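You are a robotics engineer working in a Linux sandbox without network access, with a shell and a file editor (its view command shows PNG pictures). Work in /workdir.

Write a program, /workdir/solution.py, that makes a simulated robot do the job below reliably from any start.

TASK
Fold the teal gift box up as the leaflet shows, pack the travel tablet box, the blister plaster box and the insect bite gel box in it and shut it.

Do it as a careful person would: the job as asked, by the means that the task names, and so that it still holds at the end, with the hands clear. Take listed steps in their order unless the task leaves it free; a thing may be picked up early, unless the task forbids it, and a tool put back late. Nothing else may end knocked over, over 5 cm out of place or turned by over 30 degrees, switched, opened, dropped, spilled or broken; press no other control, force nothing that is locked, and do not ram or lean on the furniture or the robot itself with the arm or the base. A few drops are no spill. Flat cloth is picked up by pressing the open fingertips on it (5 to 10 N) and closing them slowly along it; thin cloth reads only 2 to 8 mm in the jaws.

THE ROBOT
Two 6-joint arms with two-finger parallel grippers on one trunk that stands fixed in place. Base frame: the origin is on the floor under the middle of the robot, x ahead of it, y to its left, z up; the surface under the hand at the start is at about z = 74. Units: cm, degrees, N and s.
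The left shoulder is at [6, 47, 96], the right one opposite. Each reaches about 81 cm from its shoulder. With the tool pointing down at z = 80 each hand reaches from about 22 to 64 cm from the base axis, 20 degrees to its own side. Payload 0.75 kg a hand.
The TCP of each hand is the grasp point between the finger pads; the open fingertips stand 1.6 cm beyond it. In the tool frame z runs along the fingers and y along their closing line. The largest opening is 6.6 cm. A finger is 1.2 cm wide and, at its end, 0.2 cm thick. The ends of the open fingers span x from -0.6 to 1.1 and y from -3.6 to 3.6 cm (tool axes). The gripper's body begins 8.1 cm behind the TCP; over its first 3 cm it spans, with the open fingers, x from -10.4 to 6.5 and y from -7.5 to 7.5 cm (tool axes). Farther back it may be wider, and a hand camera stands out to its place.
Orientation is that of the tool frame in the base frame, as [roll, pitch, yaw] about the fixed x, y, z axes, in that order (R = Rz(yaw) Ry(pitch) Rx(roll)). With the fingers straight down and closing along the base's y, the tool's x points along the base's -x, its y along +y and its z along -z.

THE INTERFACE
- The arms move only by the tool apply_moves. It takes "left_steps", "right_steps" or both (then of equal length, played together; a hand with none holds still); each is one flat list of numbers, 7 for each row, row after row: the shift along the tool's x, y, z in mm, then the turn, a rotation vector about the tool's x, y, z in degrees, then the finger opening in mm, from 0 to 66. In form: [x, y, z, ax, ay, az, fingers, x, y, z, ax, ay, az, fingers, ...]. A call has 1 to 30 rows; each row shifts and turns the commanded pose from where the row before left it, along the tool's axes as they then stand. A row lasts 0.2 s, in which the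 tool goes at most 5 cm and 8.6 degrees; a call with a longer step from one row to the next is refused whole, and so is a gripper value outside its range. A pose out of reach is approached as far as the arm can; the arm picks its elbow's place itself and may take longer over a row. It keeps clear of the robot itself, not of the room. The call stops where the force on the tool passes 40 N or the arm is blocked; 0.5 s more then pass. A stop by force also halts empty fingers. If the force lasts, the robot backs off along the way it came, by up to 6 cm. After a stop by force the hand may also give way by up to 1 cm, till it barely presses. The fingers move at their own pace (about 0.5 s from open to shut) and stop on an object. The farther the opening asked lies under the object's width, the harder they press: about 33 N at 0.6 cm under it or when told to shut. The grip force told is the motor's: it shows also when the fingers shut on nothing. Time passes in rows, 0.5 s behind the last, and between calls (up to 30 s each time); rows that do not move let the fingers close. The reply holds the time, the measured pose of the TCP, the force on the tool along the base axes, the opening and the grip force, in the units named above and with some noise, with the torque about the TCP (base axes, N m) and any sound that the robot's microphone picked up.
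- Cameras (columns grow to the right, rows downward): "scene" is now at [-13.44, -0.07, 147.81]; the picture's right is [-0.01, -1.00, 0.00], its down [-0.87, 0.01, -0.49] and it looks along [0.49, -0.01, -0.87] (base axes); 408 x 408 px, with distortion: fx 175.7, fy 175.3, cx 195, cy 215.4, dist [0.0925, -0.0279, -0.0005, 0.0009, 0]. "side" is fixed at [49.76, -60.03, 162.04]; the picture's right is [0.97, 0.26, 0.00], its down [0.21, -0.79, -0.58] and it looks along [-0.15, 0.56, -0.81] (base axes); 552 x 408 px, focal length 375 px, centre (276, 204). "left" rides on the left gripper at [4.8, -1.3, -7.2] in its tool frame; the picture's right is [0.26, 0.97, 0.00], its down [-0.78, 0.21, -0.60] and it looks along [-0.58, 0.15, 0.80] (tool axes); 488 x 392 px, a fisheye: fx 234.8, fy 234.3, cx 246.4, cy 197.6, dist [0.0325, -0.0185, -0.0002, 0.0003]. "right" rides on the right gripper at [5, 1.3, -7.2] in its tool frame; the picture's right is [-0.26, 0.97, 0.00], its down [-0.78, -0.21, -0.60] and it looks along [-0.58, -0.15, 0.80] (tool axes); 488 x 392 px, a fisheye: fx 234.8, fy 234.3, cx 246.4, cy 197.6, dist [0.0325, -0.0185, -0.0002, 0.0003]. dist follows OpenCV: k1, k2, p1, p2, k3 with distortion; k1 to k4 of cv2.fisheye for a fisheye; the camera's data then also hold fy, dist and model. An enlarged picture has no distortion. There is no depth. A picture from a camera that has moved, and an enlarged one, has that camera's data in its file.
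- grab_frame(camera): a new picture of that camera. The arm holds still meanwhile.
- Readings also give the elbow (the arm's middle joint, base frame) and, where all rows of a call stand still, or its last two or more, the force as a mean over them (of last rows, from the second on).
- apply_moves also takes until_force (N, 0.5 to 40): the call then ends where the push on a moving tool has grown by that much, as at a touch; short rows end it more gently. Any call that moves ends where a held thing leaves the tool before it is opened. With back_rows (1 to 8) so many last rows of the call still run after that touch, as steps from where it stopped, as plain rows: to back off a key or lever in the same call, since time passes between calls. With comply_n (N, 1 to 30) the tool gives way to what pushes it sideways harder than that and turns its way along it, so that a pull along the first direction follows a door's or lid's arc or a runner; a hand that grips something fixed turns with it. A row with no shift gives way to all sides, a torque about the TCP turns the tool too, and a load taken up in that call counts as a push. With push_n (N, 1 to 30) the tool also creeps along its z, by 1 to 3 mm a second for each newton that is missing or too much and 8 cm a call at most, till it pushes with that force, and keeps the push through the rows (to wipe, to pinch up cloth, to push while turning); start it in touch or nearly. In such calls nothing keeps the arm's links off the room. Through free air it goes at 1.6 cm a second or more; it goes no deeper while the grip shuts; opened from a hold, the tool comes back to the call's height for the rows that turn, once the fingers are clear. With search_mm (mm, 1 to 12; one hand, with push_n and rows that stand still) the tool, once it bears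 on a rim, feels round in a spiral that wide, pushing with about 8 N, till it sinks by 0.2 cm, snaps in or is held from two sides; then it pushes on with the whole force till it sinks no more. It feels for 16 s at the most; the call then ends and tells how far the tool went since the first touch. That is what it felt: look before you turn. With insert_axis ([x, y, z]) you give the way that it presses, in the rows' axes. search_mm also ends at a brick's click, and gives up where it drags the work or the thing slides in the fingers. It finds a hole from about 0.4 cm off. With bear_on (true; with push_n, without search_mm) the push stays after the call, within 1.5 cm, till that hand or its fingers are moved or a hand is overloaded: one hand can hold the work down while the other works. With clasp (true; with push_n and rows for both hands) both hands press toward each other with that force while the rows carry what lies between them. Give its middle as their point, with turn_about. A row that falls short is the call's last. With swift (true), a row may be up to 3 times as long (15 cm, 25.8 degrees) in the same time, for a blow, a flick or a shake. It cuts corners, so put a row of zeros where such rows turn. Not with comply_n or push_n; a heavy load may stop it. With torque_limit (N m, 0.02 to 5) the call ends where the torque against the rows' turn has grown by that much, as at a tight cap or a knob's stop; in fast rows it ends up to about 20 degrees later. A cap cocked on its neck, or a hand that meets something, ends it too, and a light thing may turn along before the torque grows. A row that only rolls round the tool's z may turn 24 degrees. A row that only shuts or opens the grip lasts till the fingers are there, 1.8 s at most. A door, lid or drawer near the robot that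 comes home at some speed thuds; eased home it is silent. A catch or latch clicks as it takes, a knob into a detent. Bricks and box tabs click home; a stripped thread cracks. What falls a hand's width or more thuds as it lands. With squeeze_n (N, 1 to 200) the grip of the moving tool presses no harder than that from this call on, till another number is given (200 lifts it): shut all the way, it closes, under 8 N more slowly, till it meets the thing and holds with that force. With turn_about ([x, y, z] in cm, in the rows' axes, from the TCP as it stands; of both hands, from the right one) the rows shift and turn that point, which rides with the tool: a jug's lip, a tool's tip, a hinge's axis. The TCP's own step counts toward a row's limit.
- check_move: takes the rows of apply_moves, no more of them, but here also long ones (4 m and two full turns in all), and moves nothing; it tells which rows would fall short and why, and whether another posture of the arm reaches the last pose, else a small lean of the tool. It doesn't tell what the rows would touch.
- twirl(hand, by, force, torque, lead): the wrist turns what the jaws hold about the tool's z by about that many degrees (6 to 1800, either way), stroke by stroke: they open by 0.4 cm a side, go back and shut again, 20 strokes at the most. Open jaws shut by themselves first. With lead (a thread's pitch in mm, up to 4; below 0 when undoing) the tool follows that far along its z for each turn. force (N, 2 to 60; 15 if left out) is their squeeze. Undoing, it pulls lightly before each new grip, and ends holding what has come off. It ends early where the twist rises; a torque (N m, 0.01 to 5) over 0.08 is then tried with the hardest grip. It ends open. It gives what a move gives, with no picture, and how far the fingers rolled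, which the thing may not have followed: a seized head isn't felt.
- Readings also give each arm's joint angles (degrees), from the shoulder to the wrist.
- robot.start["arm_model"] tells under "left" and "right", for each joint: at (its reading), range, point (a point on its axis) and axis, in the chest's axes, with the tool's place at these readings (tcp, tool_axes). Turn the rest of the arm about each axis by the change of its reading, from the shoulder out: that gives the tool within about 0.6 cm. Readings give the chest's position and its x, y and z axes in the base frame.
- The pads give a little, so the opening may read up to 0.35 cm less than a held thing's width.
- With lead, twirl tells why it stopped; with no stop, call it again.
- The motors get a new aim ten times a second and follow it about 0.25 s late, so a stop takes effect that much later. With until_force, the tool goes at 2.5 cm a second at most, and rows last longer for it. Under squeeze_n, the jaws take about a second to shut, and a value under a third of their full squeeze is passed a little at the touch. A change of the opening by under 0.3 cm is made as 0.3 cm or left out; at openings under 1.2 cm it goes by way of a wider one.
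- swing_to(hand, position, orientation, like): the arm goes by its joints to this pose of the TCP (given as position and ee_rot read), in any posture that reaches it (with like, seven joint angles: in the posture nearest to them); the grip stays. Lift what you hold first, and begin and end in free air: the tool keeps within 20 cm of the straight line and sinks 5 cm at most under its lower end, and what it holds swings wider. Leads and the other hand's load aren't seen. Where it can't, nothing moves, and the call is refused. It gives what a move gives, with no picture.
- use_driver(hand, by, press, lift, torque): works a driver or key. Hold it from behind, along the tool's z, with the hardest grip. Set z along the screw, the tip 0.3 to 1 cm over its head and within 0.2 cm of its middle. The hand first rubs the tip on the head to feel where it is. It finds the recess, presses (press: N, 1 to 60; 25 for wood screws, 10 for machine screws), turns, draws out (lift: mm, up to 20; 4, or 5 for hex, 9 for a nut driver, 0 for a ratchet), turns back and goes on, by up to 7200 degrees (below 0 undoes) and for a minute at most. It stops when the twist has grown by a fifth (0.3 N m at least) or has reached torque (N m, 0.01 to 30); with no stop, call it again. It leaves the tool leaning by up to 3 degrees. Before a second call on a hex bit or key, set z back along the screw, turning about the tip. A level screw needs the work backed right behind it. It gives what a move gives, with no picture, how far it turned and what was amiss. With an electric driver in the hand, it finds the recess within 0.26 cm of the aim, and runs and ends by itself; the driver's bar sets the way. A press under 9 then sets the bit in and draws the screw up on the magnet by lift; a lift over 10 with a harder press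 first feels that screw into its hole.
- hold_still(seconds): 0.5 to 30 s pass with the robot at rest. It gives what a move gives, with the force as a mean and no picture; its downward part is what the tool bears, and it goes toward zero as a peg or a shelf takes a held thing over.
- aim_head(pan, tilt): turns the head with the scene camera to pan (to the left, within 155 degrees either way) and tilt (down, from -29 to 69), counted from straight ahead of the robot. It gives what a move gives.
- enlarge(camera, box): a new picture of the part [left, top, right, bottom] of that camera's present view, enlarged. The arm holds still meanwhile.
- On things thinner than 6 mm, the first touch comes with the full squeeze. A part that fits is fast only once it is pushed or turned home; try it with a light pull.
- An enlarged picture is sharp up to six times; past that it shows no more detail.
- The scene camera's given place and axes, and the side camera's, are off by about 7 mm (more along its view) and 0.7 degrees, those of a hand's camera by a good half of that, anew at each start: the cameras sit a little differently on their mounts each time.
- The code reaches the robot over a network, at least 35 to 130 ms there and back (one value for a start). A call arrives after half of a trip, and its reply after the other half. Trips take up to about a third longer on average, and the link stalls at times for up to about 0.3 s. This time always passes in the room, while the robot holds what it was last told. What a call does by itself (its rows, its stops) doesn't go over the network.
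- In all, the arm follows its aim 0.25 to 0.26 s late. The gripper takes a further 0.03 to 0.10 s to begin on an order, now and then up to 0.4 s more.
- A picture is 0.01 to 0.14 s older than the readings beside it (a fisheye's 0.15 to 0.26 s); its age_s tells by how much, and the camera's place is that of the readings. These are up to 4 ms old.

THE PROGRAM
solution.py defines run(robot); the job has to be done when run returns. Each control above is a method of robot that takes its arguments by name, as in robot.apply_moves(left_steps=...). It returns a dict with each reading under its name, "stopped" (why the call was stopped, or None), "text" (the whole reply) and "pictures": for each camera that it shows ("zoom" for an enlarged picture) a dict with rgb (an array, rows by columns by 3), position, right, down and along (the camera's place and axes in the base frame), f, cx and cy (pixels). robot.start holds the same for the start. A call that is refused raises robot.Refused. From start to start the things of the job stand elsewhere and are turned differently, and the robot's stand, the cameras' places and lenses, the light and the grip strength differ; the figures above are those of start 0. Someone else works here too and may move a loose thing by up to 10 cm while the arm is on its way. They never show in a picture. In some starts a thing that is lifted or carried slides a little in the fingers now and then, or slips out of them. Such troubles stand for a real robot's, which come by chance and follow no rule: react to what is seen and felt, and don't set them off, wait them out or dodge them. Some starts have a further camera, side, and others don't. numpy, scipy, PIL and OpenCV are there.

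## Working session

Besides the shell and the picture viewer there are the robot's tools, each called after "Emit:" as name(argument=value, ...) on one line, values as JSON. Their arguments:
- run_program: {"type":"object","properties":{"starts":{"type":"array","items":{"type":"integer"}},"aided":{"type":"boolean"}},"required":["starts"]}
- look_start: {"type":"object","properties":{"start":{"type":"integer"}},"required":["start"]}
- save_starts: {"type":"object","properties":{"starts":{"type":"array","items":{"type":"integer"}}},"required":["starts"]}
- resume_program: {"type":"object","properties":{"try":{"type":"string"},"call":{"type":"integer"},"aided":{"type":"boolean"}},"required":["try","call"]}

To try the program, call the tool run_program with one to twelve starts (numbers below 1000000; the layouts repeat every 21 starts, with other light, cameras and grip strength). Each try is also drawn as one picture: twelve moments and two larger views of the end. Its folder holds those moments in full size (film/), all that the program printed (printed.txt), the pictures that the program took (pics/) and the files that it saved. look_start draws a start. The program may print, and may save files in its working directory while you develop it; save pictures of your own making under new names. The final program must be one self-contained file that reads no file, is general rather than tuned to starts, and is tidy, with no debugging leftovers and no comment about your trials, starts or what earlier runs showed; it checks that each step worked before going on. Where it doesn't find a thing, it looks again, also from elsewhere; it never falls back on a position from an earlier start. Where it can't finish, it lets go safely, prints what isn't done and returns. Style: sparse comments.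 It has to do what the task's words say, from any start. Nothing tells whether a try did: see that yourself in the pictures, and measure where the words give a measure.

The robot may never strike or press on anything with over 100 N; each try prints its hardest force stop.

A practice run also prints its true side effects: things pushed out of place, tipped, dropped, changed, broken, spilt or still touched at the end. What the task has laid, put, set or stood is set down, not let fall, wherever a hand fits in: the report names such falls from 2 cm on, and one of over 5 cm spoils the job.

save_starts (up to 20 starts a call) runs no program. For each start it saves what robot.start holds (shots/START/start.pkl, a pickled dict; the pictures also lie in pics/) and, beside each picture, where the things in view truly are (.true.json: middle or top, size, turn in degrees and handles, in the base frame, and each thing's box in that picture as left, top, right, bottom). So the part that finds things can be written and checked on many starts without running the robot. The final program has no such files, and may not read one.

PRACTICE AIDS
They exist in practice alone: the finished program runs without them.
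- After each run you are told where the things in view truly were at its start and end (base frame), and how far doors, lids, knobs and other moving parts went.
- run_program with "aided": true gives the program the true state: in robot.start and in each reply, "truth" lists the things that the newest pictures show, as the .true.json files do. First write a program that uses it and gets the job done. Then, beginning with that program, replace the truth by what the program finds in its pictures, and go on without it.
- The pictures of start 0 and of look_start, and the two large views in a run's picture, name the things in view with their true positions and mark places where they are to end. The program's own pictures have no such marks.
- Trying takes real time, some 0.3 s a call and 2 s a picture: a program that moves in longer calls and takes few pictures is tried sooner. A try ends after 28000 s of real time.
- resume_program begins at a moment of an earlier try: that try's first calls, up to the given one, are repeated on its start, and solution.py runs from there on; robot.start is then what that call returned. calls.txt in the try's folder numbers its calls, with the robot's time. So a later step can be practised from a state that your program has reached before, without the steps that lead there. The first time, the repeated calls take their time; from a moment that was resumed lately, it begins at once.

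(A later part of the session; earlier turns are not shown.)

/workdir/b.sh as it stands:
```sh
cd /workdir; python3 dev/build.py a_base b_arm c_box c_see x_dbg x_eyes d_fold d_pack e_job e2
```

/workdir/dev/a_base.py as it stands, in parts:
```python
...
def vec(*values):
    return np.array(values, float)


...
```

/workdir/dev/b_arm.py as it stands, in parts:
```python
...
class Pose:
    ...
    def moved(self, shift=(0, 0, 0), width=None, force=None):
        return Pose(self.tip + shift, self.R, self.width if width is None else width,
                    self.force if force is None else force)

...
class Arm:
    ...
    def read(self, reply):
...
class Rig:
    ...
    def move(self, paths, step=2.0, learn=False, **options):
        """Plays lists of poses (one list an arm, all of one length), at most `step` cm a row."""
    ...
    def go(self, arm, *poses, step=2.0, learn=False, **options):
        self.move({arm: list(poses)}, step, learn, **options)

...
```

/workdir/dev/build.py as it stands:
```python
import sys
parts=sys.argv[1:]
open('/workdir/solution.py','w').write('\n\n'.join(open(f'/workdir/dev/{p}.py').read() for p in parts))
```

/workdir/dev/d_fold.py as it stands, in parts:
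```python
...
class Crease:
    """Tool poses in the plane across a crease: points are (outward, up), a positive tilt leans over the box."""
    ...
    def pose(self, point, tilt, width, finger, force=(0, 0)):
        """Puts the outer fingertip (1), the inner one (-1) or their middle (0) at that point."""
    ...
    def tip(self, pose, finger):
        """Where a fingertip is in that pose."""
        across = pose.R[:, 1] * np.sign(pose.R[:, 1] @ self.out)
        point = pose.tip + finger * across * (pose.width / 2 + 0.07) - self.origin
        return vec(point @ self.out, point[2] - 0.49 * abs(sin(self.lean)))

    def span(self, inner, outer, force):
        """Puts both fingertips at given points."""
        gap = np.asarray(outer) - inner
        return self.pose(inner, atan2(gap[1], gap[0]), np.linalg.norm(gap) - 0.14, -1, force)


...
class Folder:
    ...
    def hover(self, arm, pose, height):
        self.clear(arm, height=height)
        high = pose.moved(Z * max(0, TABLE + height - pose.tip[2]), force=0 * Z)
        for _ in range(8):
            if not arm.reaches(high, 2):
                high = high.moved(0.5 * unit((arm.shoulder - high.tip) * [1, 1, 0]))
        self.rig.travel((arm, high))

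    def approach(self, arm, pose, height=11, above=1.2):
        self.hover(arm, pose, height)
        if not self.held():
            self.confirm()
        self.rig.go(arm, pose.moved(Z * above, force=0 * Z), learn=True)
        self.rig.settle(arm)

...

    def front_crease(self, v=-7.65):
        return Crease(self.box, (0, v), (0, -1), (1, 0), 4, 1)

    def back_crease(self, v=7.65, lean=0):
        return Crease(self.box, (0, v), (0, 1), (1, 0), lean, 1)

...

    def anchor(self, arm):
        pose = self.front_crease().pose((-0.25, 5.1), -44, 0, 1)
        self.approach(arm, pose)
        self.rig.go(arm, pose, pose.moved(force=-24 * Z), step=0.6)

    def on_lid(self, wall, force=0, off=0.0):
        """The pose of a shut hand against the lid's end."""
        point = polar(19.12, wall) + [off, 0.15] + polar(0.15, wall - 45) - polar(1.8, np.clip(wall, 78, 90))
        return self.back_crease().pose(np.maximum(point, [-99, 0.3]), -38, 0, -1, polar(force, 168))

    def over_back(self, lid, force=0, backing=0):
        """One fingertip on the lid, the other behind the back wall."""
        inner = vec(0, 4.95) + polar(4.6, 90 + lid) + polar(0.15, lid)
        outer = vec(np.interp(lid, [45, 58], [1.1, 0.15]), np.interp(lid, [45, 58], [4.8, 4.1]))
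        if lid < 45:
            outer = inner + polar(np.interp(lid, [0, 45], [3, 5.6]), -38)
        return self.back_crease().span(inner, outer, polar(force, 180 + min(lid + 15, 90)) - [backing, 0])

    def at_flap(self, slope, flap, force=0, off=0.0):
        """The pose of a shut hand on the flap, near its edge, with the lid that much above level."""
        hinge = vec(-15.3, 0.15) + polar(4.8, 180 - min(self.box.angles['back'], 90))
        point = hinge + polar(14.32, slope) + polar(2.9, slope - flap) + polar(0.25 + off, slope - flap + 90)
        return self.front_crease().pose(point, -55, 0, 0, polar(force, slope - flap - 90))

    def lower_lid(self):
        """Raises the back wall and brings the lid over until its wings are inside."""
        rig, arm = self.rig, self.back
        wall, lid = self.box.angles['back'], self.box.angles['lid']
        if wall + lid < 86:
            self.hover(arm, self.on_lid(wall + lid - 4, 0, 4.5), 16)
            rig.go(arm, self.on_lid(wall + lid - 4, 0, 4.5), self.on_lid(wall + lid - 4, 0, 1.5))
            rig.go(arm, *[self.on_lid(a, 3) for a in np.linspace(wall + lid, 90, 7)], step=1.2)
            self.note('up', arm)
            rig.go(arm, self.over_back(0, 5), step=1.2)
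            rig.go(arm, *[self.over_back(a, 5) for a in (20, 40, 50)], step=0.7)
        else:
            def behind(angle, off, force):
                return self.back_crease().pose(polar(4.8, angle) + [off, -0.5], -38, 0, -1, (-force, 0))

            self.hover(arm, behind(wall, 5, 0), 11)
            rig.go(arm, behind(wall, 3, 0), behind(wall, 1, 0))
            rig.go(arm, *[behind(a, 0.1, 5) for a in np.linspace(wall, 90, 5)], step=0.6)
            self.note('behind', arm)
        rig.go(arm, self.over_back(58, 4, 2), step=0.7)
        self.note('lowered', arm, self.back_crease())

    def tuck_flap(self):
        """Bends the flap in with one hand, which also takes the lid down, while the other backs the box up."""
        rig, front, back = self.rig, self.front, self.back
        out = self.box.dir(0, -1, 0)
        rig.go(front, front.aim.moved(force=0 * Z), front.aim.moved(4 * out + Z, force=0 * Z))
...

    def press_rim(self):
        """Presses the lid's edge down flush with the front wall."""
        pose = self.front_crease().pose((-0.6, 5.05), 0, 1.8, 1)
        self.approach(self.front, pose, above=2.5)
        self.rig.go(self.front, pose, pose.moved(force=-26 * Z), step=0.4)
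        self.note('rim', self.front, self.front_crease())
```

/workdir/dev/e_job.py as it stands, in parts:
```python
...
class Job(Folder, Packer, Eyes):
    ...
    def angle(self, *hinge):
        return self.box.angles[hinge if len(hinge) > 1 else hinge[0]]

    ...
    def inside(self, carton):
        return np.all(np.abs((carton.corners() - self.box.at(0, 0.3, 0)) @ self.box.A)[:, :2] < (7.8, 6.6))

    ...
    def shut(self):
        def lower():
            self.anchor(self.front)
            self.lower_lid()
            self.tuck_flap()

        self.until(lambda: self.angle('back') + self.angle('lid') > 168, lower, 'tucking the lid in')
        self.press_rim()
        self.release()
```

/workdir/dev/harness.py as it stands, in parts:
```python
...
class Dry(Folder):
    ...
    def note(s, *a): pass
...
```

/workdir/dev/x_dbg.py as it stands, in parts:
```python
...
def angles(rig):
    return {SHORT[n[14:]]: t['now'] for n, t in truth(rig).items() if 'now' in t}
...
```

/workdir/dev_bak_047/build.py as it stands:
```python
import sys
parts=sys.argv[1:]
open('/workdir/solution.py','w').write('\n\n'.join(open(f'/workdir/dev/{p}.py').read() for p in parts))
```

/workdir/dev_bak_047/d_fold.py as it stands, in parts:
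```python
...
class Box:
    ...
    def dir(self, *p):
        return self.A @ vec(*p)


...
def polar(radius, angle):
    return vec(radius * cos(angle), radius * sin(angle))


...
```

```bash
cd /workdir
python3 - <<'EOF'
p='dev/d_fold.py'; s=open(p).read()
a=s.index("    def anchor(self"); b=s.index("    def on_lid(")
s=s[:a]+'''    def on_rim(self, tilt, force):
        """One fingertip on the front wall, the other just inside it."""
        return self.front_crease().pose((-0.5, 5.1), tilt, 0.6, 1, (0, -force))

    def anchor(self, arm):
        self.approach(arm, self.on_rim(-54, 0))
        self.rig.go(arm, self.on_rim(-54, 0), self.on_rim(-54, 22), step=0.6)
        self.note('anchor', arm, self.front_crease())

'''+s[b:]
a=s.index("    def over_back("); b=s.index("    def press_rim(")
s=s[:a]+'''    def over_back(self, lid, force=0, backing=0):
        """One fingertip on the lid, the other behind the back wall."""
        inner = vec(0, 4.95) + polar(5.2, 90 + lid) + polar(0.15, lid)
        outer = vec(np.interp(lid, [45, 58], [1.1, 0.15]), np.interp(lid, [45, 58], [4.8, 4.1]))
        if lid < 45:
            outer = inner + polar(np.interp(lid, [0, 45], [3, 6]), -39)
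        return self.back_crease().span(inner, outer, polar(force, 180 + min(lid + 15, 90)) - [backing, 0])

    def lower_lid(self):
        """Raises the back wall and brings the lid over until its wings are inside."""
        rig, arm = self.rig, self.back
        wall, lid = self.box.angles['back'], self.box.angles['lid']

        def behind(angle, off, force):
            return self.back_crease().pose(polar(4.2, angle) + polar(0.2, angle - 90) + [off, 0],
                                           max(angle - 134, -66), 5, 1, polar(force, angle + 90))

        if wall + lid < 86:
            self.hover(arm, self.on_lid(wall + lid - 4, 0, 4.5), 16)
            rig.go(arm, self.on_lid(wall + lid - 4, 0, 4.5), self.on_lid(wall + lid - 4, 0, 1.5))
            rig.go(arm, *[self.on_lid(a, 3) for a in np.linspace(wall + lid, 90, 7)], step=1.2)
            self.note('up', arm)
            rig.go(arm, self.over_back(0, 5), step=1.2)
            rig.go(arm, *[self.over_back(a, 5) for a in (20, 40, 50)], step=0.7)
        else:
            self.hover(arm, behind(wall, 5, 0), 11)
            rig.go(arm, behind(wall, 5, 0), behind(wall, 2, 0))
            rig.go(arm, *[behind(a, 0, 5) for a in np.linspace(wall, 90, 5)], step=0.6)
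            self.note('behind', arm)
        rig.go(arm, self.over_back(58, 4, 2), self.over_back(63, 4, 2), step=0.7)
        self.note('lowered', arm, self.back_crease())

    def tuck_flap(self):
        """Rolls the anchoring hand upright, so that its finger's back bends the flap and guides it in."""
        rig, front, back = self.rig, self.front, self.back
        out = self.box.dir(0, -1, 0)
        for tilt, lid, force in ((-46, 65, 6), (-38, 67, 7), (-31, 69, 8), (-25, 71, 9)):
            rig.move({front: [self.on_rim(tilt, 22)], back: [self.over_back(lid, force, force - 3)]}, 0.5)
            self.note(f'f{tilt} {lid}', front, self.front_crease())
        for lid, force in ((75, 11), (79, 13), (82, 15)):
            rig.go(back, self.over_back(lid, force, 5), step=0.3)
            self.note(f'b{lid}', back, self.back_crease())
        rig.go(front, front.aim.moved(force=0 * Z), front.aim.moved(0.3 * Z + out, force=0 * Z),
               front.aim.moved(Z + 5 * out, force=0 * Z), step=0.6)
        self.note('away', back, self.back_crease())
        rig.go(back, self.over_back(88, 14, 2), step=0.3)
        self.note('down', back, self.back_crease())
        rig.go(back, back.aim.moved(force=0 * Z), back.aim.moved(Z - out, force=0 * Z), step=0.4)

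'''+s[b:]
open(p,'w').write(s)
p='dev/e_job.py'; s=open(p).read()
s=s.replace("self.angle('lid') > 168, lower, 'tucking the lid in')","self.angle('lid') > 168, lower, 'tucking the lid in', 2)")
open(p,'w').write(s)
EOF
sh b.sh
```

```text
(no output)
```

Emit:
resume_program(try="053_start2", call=503, aided=true)

```text
start 2: the program ran to its end; ended at 1128 s after 49 calls; force stops 1, the hardest at 40 N; side effects: none; picture: runs/055_start2/film.png
truly, at the start (base frame, cm): teal gift box middle [46.1, -2.9, 74.1], turned -172.0 degrees; travel tablet box middle [46.4, 24.7, 74.9], turned -97.0 degrees; teal gift box inside top [46.1, -3.1, 74.3], turned -172.0 degrees; blister plaster box middle [56.5, 35.1, 74.8], turned 12.0 degrees; insect bite gel box middle [62.9, -39.7, 75.0], turned 103.0 degrees; teal gift box inner wall middle [43.9, 12.4, 74.1], turned to 0.0 degrees (shut 90.0, open 0.0); teal gift box wall top middle [44.3, 9.8, 74.1], turned to -0.0 degrees (shut 90.0, open 0.0); teal gift box front wall middle [44.7, 7.1, 74.1], turned to -0.0 degrees (shut 90.0, open 0.0); teal gift box right front ear middle [33.7, 5.7, 74.1], turned to -0.0 degrees (shut 90.0, open 0.0); teal gift box left front ear middle [55.6, 8.8, 74.1], turned to -0.0 degrees (shut 90.0, open 0.0); teal gift box right back ear middle [36.5, -14.4, 74.1], turned to 0.0 degrees (shut 90.0, open 0.0); teal gift box right side middle [35.1, -4.4, 74.1], turned to 0.0 degrees (shut 90.0, open 0.0); teal gift box right lid wing middle [38.9, -24.0, 74.1], turned to 0.0 degrees (shut 90.0, open 0.0); teal gift box back wall middle [47.4, -12.9, 74.1], turned to -0.0 degrees (shut 90.0, open 0.0); teal gift box left side middle [57.0, -1.4, 74.1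], turned to 0.0 degrees (shut 90.0, open 0.0); teal gift box lid middle [48.8, -22.4, 74.1], turned to 0.0 degrees (shut 90.0, open 0.0)
truly, at the end (base frame, cm): teal gift box middle [43.3, 8.6, 74.1], turned -179.0 degrees; travel tablet box middle [38.0, 8.3, 75.2], turned -87.0 degrees; teal gift box inside top [43.3, 8.5, 74.3], turned -179.0 degrees; blister plaster box middle [48.3, 8.3, 75.1], turned -89.0 degrees; insect bite gel box middle [43.1, 8.0, 75.3], turned -89.0 degrees; teal gift box wall top middle [43.1, 16.0, 78.9], turned to 92.5 degrees (shut 90.0, open 0.0); teal gift box front wall middle [43.1, 16.3, 76.6], turned to 89.4 degrees (shut 90.0, open 0.0); teal gift box inner wall middle [43.2, 15.6, 76.6], turned to 86.6 degrees (shut 90.0, open 0.0); teal gift box right side middle [34.6, 8.5, 76.6], turned to 89.6 degrees (shut 90.0, open 0.0); teal gift box lid flap middle [43.4, 2.3, 93.0], turned to 45.7 degrees (shut 90.0, open 0.0); teal gift box right lid wing middle [35.3, 1.0, 84.9], turned to 93.3 degrees (shut 90.0, open 0.0); teal gift box left side middle [51.9, 8.8, 76.6], turned to 89.6 degrees (shut 90.0, open 0.0); teal gift box lid middle [43.4, -0.7, 84.9], turned to 49.2 degrees (shut 90.0, open 0.0); teal gift box left lid wing middle [51.5, 1.3, 84.9], turned to 93.2 degrees (shut 90.0, open 0.0); teal gift box right back ear middle [37.4, 1.2, 76.6], turned to 88.9 degrees (shut 90.0, open 0.0); teal gift box back wall middle [43.4, -0.5, 76.0], turned to 51.5 degrees (shut 90.0, open 0.0)
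truly, parts that move: teal gift box inner wall turns from 90 (shut) to 0 (open) degrees: 0 at the start, 0 to 97.3 on the way, 86.6 at the end; teal gift box wall top turns from 90 (shut) to 0 (open) degrees: -0 at the start, -0 to 92.5 on the way, 92.5 at the end; teal gift box front wall turns from 90 (shut) to 0 (open) degrees: -0 at the start, -0 to 90.6 on the way, 89.4 at the end; teal gift box right front ear turns from 90 (shut) to 0 (open) degrees: -0 at the start, -0 to -0 on the way, -0 at the end; teal gift box left front ear turns from 90 (shut) to 0 (open) degrees: -0 at the start, -0 to 90.9 on the way, 89.6 at the end; teal gift box right back ear turns from 90 (shut) to 0 (open) degrees: 0 at the start, 0 to 102.9 on the way, 88.9 at the end; teal gift box right side turns from 90 (shut) to 0 (open) degrees: 0 at the start, 0 to 89.6 on the way, 89.6 at the end; teal gift box right lid wing turns from 90 (shut) to 0 (open) degrees: 0 at the start, 0 to 93.4 on the way, 93.3 at the end
[-5  6 11]
f-31 69  FL=74 IW=94 LID=54 WT=85 box[-0.3 -0.6 1.9] (-1.00,5.42)(-0.57,5.17) w=0.36 g=0 F=[-3  6 11]
f-25 71  FL=84 IW=92 LID=52 WT=88 lbe=91 box[-0.3 -0.6 1.9] (-1.06,5.34)(-0.59,5.12) w=0.38 g=0 F=[-10  13  17]
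b75      FL=85 IW=89 WT=90 lbe=98 rbe=98 box[-0.4 -0.7 1.9] (-4.26,8.18)(0.77,5.80) w=5.42 g=0 F=[-18 -28  21]
STOP stopped in row 4 (right hand): the force on the tool passed its limit at 40 N (the readings are from after the stop); the commanded pose is now the measured one FL=88 FW=91 LID=51 WT=91 lbe=97 lfe=91 rbe=97 box[-0.5 -0.8 2.3]
look46   FL=48 FW=89 LID=31 lfe=90 rbe=91 box[0.0 0.0 0.0]
look47   BW=49 lbe=91 box[0.0 0.0 0.0]
anchor    box[0.0 0.0 0.0] (-0.84,5.48)(-0.51,5.04) w=0.41 g=0 F=[-4  3 15]
up       BW=64 LID=36 box[0.0 0.0 0.0] F=[-11 -12  -1] e=[ 0.12 -0.19  0.11]
lowered  BW=90 LID=62 box[-0.0 -0.0 0.1] (-4.66,7.31)(0.01,3.99) w=5.59 g=0 F=[-14 -14   4]
f-46 65  FL=54 IW=87 LID=61 WT=92 box[-0.0 -0.0 0.1] (-0.84,5.37)(-0.53,5.05) w=0.31 g=0 F=[-4  3 11]
f-38 67  FL=66 LID=58 box[-0.1 -0.1 0.9] (-0.77,5.30)(-0.48,5.08) w=0.22 g=0 F=[-4  8 13]
f-31 69  FL=76 LID=55 box[-0.2 -0.3 1.6] (-0.90,5.29)(-0.56,5.08) w=0.26 g=0 F=[-4  6 12]
f-25 71  FL=86 LID=53 lbe=93 rbe=93 box[-0.3 -0.4 2.0] (-0.95,5.27)(-0.56,5.09) w=0.29 g=0 F=[-8 10 20]
b75      FL=87 lbe=103 rbe=103 box[-0.3 -0.4 2.0] (-4.29,7.93)(0.77,5.52) w=5.47 g=0 F=[-17 -28  17]
b79      FL=100 LID=62 lbe=100 rbe=100 box[-0.3 -0.4 2.0] (-4.69,7.29)(0.61,5.17) w=5.57 g=0 F=[-14 -21  12]
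b82      FL=102 LID=65 box[-0.3 -0.4 2.0] (-4.78,7.09)(0.61,5.22) w=5.57 g=0 F=[-11 -19  12]
away     BW=89 FL=54 LID=82 lbe=91 lfe=90 rbe=91 box[-0.2 -0.3 1.6] (-4.83,5.80)(0.34,4.11) w=5.3 g=1 F=[-5 -8  4]
down     BW=90 FL=52 LID=84 box[-0.2 -0.3 1.6] (-4.82,5.47)(0.48,4.27) w=5.3 g=0 F=[-15 -20   4]
look48   FL=46 LID=49 rbe=89 box[0.0 0.0 0.0]
Traceback (most recent call last):
  File "solution.py", line 660, in run_from
    print('==', name); getattr(job, name)(); job.mark(name)
                       ~~~~~~~~~~~~~~~~~~^^
  File "solution.py", line 1296, in shut
    self.until(lambda: self.angle('back') + self.angle('lid') > 168, lower, 'tucking the lid in', 2)
    ~~~~~~~~~~^^^^^^^^^^^^^^^^^^^^^^^^^^^^^^^^^^^^^^^^^^^^^^^^^^^^^^^^^^^^^^^^^^^^^^^^^^^^^^^^^^^^^^
  File "solution.py", line 1132, in until
    raise Failed(what)
<run_path>.Failed: tucking the lid in
{'WT': 92, 'FW': 89, 'IW': 87, 'lfe': 90, 'RS': 90, 'FL': 46, 'rw': 93, 'LS': 90, 'LID': 49, 'lw': 93, 'rbe': 89}
```

```bash
cd /workdir && cut -c1-170 runs/055_start2/printed.txt | head -12; python3 - <<'EOF'
import cv2,glob,numpy as np
fs=sorted(glob.glob('/workdir/runs/055_start2/film/*'));print(fs)
EOF
```

```text
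== shut
look45    box[0.0 0.0 0.0]
anchor    box[-0.0 -0.0 -0.0] (-0.95,5.71)(-0.55,5.17) w=0.53 g=0 F=[-2  1 14]
up       BW=77 FL=43 IW=96 LID=18 WT=84 box[-0.0 -0.0 -0.0] F=[-11 -10  -1] e=[ 0.15 -0.34  0.34]
lowered  BW=90 LID=61 lbe=90 box[-0.0 -0.0 0.0] (-4.77,7.58)(0.07,4.11) w=5.81 g=0 F=[-10 -12   4]
f-46 65  FL=48 box[-0.0 -0.2 0.0] (-0.84,5.49)(-0.51,5.15) w=0.34 g=0 F=[-3  3  9]
f-38 67  FL=62 LID=57 box[-0.1 -0.4 0.8] (-0.88,5.43)(-0.52,5.15) w=0.31 g=0 F=[-5  6 11]
f-31 69  FL=74 IW=94 LID=54 WT=85 box[-0.3 -0.6 1.9] (-1.00,5.42)(-0.57,5.17) w=0.36 g=0 F=[-3  6 11]
f-25 71  FL=84 IW=92 LID=52 WT=88 lbe=91 box[-0.3 -0.6 1.9] (-1.06,5.34)(-0.59,5.12) w=0.38 g=0 F=[-10  13  17]
b75      FL=85 IW=89 WT=90 lbe=98 rbe=98 box[-0.4 -0.7 1.9] (-4.26,8.18)(0.77,5.80) w=5.42 g=0 F=[-18 -28  21]
STOP stopped in row 4 (right hand): the force on the tool passed its limit at 40 N (the readings are from after the stop); the commanded pose is now the measured one FL=8
look46   FL=48 FW=89 LID=31 lfe=90 rbe=91 box[0.0 0.0 0.0]
['/workdir/runs/055_start2/film/00_1032s.png', '/workdir/runs/055_start2/film/01_1032s.png', '/workdir/runs/055_start2/film/02_1032s.png', '/workdir/runs/055_start2/film/03_1086s.png', '/workdir/runs/055_start2/film/04_1086s.png', '/workdir/runs/055_start2/film/05_1086s.png', '/workdir/runs/055_start2/film/06_1086s.png', '/workdir/runs/055_start2/film/07_1086s.png', '/workdir/runs/055_start2/film/08_1086s.png', '/workdir/runs/055_start2/film/09_1128s.png', '/workdir/runs/055_start2/film/10_1128s.png', '/workdir/runs/055_start2/film/11_1128s.png']
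```

```bash
cd /workdir
python3 - <<'EOF'
p='dev/d_fold.py'; s=open(p).read()
s=s.replace("""    def front_crease(self, v=-7.65):
        return Crease(self.box, (0, v), (0, -1), (1, 0), 4, 1)""","""    def front_crease(self, v=-7.65, lean=4):
        return Crease(self.box, (0, v), (0, -1), (1, 0), lean, 1)""")
a=s.index("    def on_rim(self"); b=s.index("    def on_lid(")
s=s[:a]+'''    def anchor(self, arm):
        pose = self.front_crease().pose((-0.35, 5.1), -44, 0, 1)
        self.approach(arm, pose)
        self.rig.go(arm, pose, pose.moved(force=-22 * Z), step=0.6)

'''+s[b:]
s=s.replace("""        rig.go(arm, self.over_back(58, 4, 2), self.over_back(63, 4, 2), step=0.7)
""","""        rig.go(arm, self.over_back(58, 3, 2), step=0.7)
""")
s=s.replace("polar(5.2, 90 + lid)","polar(4.6, 90 + lid)").replace("[0, 45], [3, 6]), -39)","[0, 45], [3, 5.6]), -38)")
a=s.index("    def tuck_flap("); b=s.index("    def press_rim(")
s=s[:a]+'''    def tuck_flap(self):
        """Straddles the lid's end, bends the flap in and takes the lid down, while the other hand backs the box up."""
        rig, front, back = self.rig, self.front, self.back
        crease = self.front_crease(lean=15)

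        def astride(slope, flap, force):
            corner = vec(-15.3 - miss, 4.95) + polar(14.32, slope)
            inner = corner - polar(2.5, slope) + polar(0.15, slope + 90)
            outer = corner + polar(2.9, slope - flap) + polar(0.2, slope - flap + 90)
            return crease.span(inner, outer, polar(force, slope - flap - 90) + polar(2, slope - 90))

        miss = 0
        first = astride(27, 36, 0)
        rig.go(front, front.aim.moved(force=0 * Z), front.aim.moved(4 * crease.out + Z, force=0 * Z),
               first.moved(7 * crease.out + 4 * Z), first.moved(-crease.out + 4 * Z))
        rig.go(front, first, step=0.6)
        self.note('first', front, crease)
        for slope, flap, force in ((26, 60, 2), (24, 80, 5), (22, 95, 7), (20, 103, 8), (18, 103, 8), (13.5, 103, 8)):
            rig.move({front: [astride(slope, flap, force)], back: [self.over_back(58, 0, 1 + 0.8 * force)]}, 0.4)
            lag = (crease.tip(front.pose(), 1) - crease.tip(front.aim, 1))[0]
            lag += (self.back_crease().tip(back.pose(), 1) - self.back_crease().tip(back.aim, 1))[0]
            self.note(f'f{slope} {flap} {lag - miss:.2f}', front, crease)
            miss = np.clip(0.3 * miss + 0.7 * lag, -0.8, 0.8)

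        def flat(height, force):
            return crease.pose((-3.4, height), -14, 5, -1, (0, -force))

        rig.move({front: [flat(7.7, 3)], back: [self.over_back(58, 0, 3)]}, 0.6)
        self.note('open', front, crease)
        rig.go(front, flat(5.1, 7), flat(5.1, 12), step=0.4)
        self.note('down', front, crease)
        rig.go(back, back.aim.moved(force=0 * Z), back.aim.moved(Z - crease.out, force=0 * Z), step=0.4)

'''+s[b:]
s=s.replace("miss = np.clip(0.3 * miss + 0.7 * lag, -0.8, 0.8)","miss = np.clip(0.3 * miss + 0.7 * lag, -0.8, 0.8)")
open(p,'w').write(s)
EOF
sh b.sh
```

```text
(no output)
```

Emit:
resume_program(try="053_start2", call=503, aided=true)

```text
start 2: the program ran to its end; ended at 1113 s after 38 calls; force stops 0; side effects: none; picture: runs/056_start2/film.png
truly, at the start (base frame, cm): teal gift box middle [46.1, -2.9, 74.1], turned -172.0 degrees; travel tablet box middle [46.4, 24.7, 74.9], turned -97.0 degrees; teal gift box inside top [46.1, -3.1, 74.3], turned -172.0 degrees; blister plaster box middle [56.5, 35.1, 74.8], turned 12.0 degrees; insect bite gel box middle [62.9, -39.7, 75.0], turned 103.0 degrees; teal gift box inner wall middle [43.9, 12.4, 74.1], turned to 0.0 degrees (shut 90.0, open 0.0); teal gift box wall top middle [44.3, 9.8, 74.1], turned to -0.0 degrees (shut 90.0, open 0.0); teal gift box front wall middle [44.7, 7.1, 74.1], turned to -0.0 degrees (shut 90.0, open 0.0); teal gift box right front ear middle [33.7, 5.7, 74.1], turned to -0.0 degrees (shut 90.0, open 0.0); teal gift box left front ear middle [55.6, 8.8, 74.1], turned to -0.0 degrees (shut 90.0, open 0.0); teal gift box right back ear middle [36.5, -14.4, 74.1], turned to 0.0 degrees (shut 90.0, open 0.0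); teal gift box right side middle [35.1, -4.4, 74.1], turned to 0.0 degrees (shut 90.0, open 0.0); teal gift box right lid wing middle [38.9, -24.0, 74.1], turned to 0.0 degrees (shut 90.0, open 0.0); teal gift box back wall middle [47.4, -12.9, 74.1], turned to -0.0 degrees (shut 90.0, open 0.0); teal gift box left side middle [57.0, -1.4, 74.1], turned to 0.0 degrees (shut 90.0, open 0.0); teal gift box lid middle [48.8, -22.4, 74.1], turned to 0.0 degrees (shut 90.0, open 0.0)
truly, at the end (base frame, cm): teal gift box middle [42.6, 4.1, 74.1], turned 178.0 degrees; travel tablet box middle [37.4, 4.2, 75.2], turned -90.0 degrees; teal gift box inside top [42.6, 3.9, 74.3], turned 178.0 degrees; blister plaster box middle [47.6, 3.6, 75.1], turned -92.0 degrees; insect bite gel box middle [42.5, 3.7, 75.3], turned -92.0 degrees; teal gift box wall top middle [42.9, 11.5, 79.0], turned to 87.0 degrees (shut 90.0, open 0.0); teal gift box front wall middle [42.9, 11.8, 76.6], turned to 89.5 degrees (shut 90.0, open 0.0); teal gift box inner wall middle [42.9, 11.1, 76.6], turned to 93.5 degrees (shut 90.0, open 0.0); teal gift box lid flap middle [42.9, 10.7, 76.3], turned to 83.0 degrees (shut 90.0, open 0.0); teal gift box right side middle [34.0, 4.5, 76.6], turned to 89.7 degrees (shut 90.0, open 0.0); teal gift box right lid wing middle [34.5, 3.9, 76.8], turned to 92.9 degrees (shut 90.0, open 0.0); teal gift box lid middle [42.6, 3.4, 78.6], turned to 95.1 degrees (shut 90.0, open 0.0); teal gift box back wall middle [42.3, -3.6, 76.6], turned to 87.6 degrees (shut 90.0, open 0.0); teal gift box right back ear middle [36.4, -3.0, 76.6], turned to 89.7 degrees (shut 90.0, open 0.0); teal gift box left back ear middle [48.3, -3.4, 76.6], turned to 89.7 degrees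 (shut 90.0, open 0.0); teal gift box left side middle [51.3, 3.8, 76.6], turned to 89.7 degrees (shut 90.0, open 0.0)
truly, parts that move: teal gift box inner wall turns from 90 (shut) to 0 (open) degrees: 0 at the start, 0 to 97.3 on the way, 93.5 at the end; teal gift box wall top turns from 90 (shut) to 0 (open) degrees: -0 at the start, -0 to 87 on the way, 87 at the end; teal gift box front wall turns from 90 (shut) to 0 (open) degrees: -0 at the start, -0 to 89.5 on the way, 89.5 at the end; teal gift box right front ear turns from 90 (shut) to 0 (open) degrees: -0 at the start, -0 to -0 on the way, -0 at the end; teal gift box left front ear turns from 90 (shut) to 0 (open) degrees: -0 at the start, -0 to 89.6 on the way, 89.6 at the end; teal gift box right back ear turns from 90 (shut) to 0 (open) degrees: 0 at the start, 0 to 90.6 on the way, 89.7 at the end; teal gift box right side turns from 90 (shut) to 0 (open) degrees: 0 at the start, 0 to 89.7 on the way, 89.7 at the end; teal gift box right lid wing turns from 90 (shut) to 0 (open) degrees: 0 at the start, 0 to 93.4 on the way, 92.9 at the end
== shut
look45    box[0.0 0.0 0.0]
up       BW=77 FL=42 LID=18 box[-0.0 -0.0 -0.0] F=[-11 -11  -1] e=[ 0.13 -0.38  0.28]
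lowered  BW=90 LID=58 lbe=90 box[-0.0 -0.0 0.0] (-4.08,7.45)(-0.01,3.97) w=5.21 g=0 F=[-11 -12   8]
first    LID=62 box[-0.1 -0.3 -0.0] (-4.93,10.53)(0.21,11.32) w=5.06 g=0 F=[ 1 -5  7]
f26 60 0.27 FL=54 LID=67 box[-0.1 -0.3 0.0] (-4.70,9.62)(0.21,9.21) w=4.78 g=0 F=[ 11 -13  -2]
f24 80 0.12 BW=88 FL=72 LID=72 box[-0.1 -0.0 0.4] (-4.44,9.26)(-0.29,7.95) w=4.22 g=1 F=[ 12 -10  -2]
f22 95 -0.14 BW=87 FL=94 LID=73 box[-0.1 -0.1 0.4] (-4.52,9.11)(-1.14,7.27) w=3.7 g=2 F=[12 -8 -3]
f20 103 -0.29 BW=86 FL=105 LID=75 box[-0.2 -0.2 0.0] (-4.64,9.19)(-1.75,7.10) w=3.43 g=1 F=[1 0 5]
f18 103 -0.21 FL=103 LID=77 lbe=89 rbe=89 box[-0.2 -0.2 0.0] (-4.45,8.83)(-1.63,6.65) w=3.43 g=0 F=[ 2 -1  4]
f13.5 103 -0.01 BW=86 FL=100 LID=81 box[-0.2 -0.1 -0.3] (-3.92,8.04)(-1.29,5.63) w=3.43 g=0 F=[3 0 4]
open     FL=92 LID=82 box[-0.1 -0.6 0.0] (-4.04,7.64)(0.99,6.41) w=5.04 g=0 F=[-10  10   2]
down     BW=88 FL=85 LID=94 lbe=90 rbe=91 box[-0.1 -0.6 0.1] (-3.44,4.58)(1.61,3.42) w=5.04 g=1 F=[1 0 5]
look46   BW=88 FL=85 RS=90 lbe=90 rbe=90 box[0.0 0.0 0.0]
look47   LS=90 box[0.0 0.0 0.0]
rim      FL=83 IW=94 WT=87 box[0.0 0.0 0.0] (-2.47,5.12)(-0.51,5.12) w=1.82 g=0 F=[ 5 -6 21]
look48    box[0.0 0.0 0.0]
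CHECKPOINT shut call 541
{'WT': 87, 'FW': 90, 'IW': 94, 'FL': 83, 'lfe': 90, 'RS': 90, 'rw': 93, 'LID': 95, 'BW': 88, 'rbe': 90, 'lbe': 90}
```

```bash
cd /workdir && ls && wc -l dev/*.py && cat b.sh
```

```text
b.sh
dev
dev_bak_047
pics
runs
shots
solution.py
start0
v
   63 dev/a_base.py
   38 dev/an1.py
   29 dev/an2.py
   37 dev/an3.py
   18 dev/an4.py
   12 dev/an5.py
   16 dev/an6.py
  264 dev/b_arm.py
    3 dev/build.py
   34 dev/c_box.py
  139 dev/c_see.py
  379 dev/d_fold.py
   25 dev/d_job0.py
   76 dev/d_pack.py
   54 dev/e1.py
    3 dev/e2.py
  187 dev/e_job.py
   38 dev/exp1.py
   56 dev/fit0.py
   16 dev/h1.py
   12 dev/h2.py
   34 dev/h3.py
    6 dev/h4.py
   10 dev/h5.py
   10 dev/h6.py
   29 dev/h7.py
   67 dev/harness.py
   30 dev/kin.py
    6 dev/off.py
   90 dev/x_dbg.py
   62 dev/x_eyes.py
 1843 total
cd /workdir; python3 dev/build.py a_base b_arm c_box c_see x_dbg x_eyes d_fold d_pack e_job e2
```

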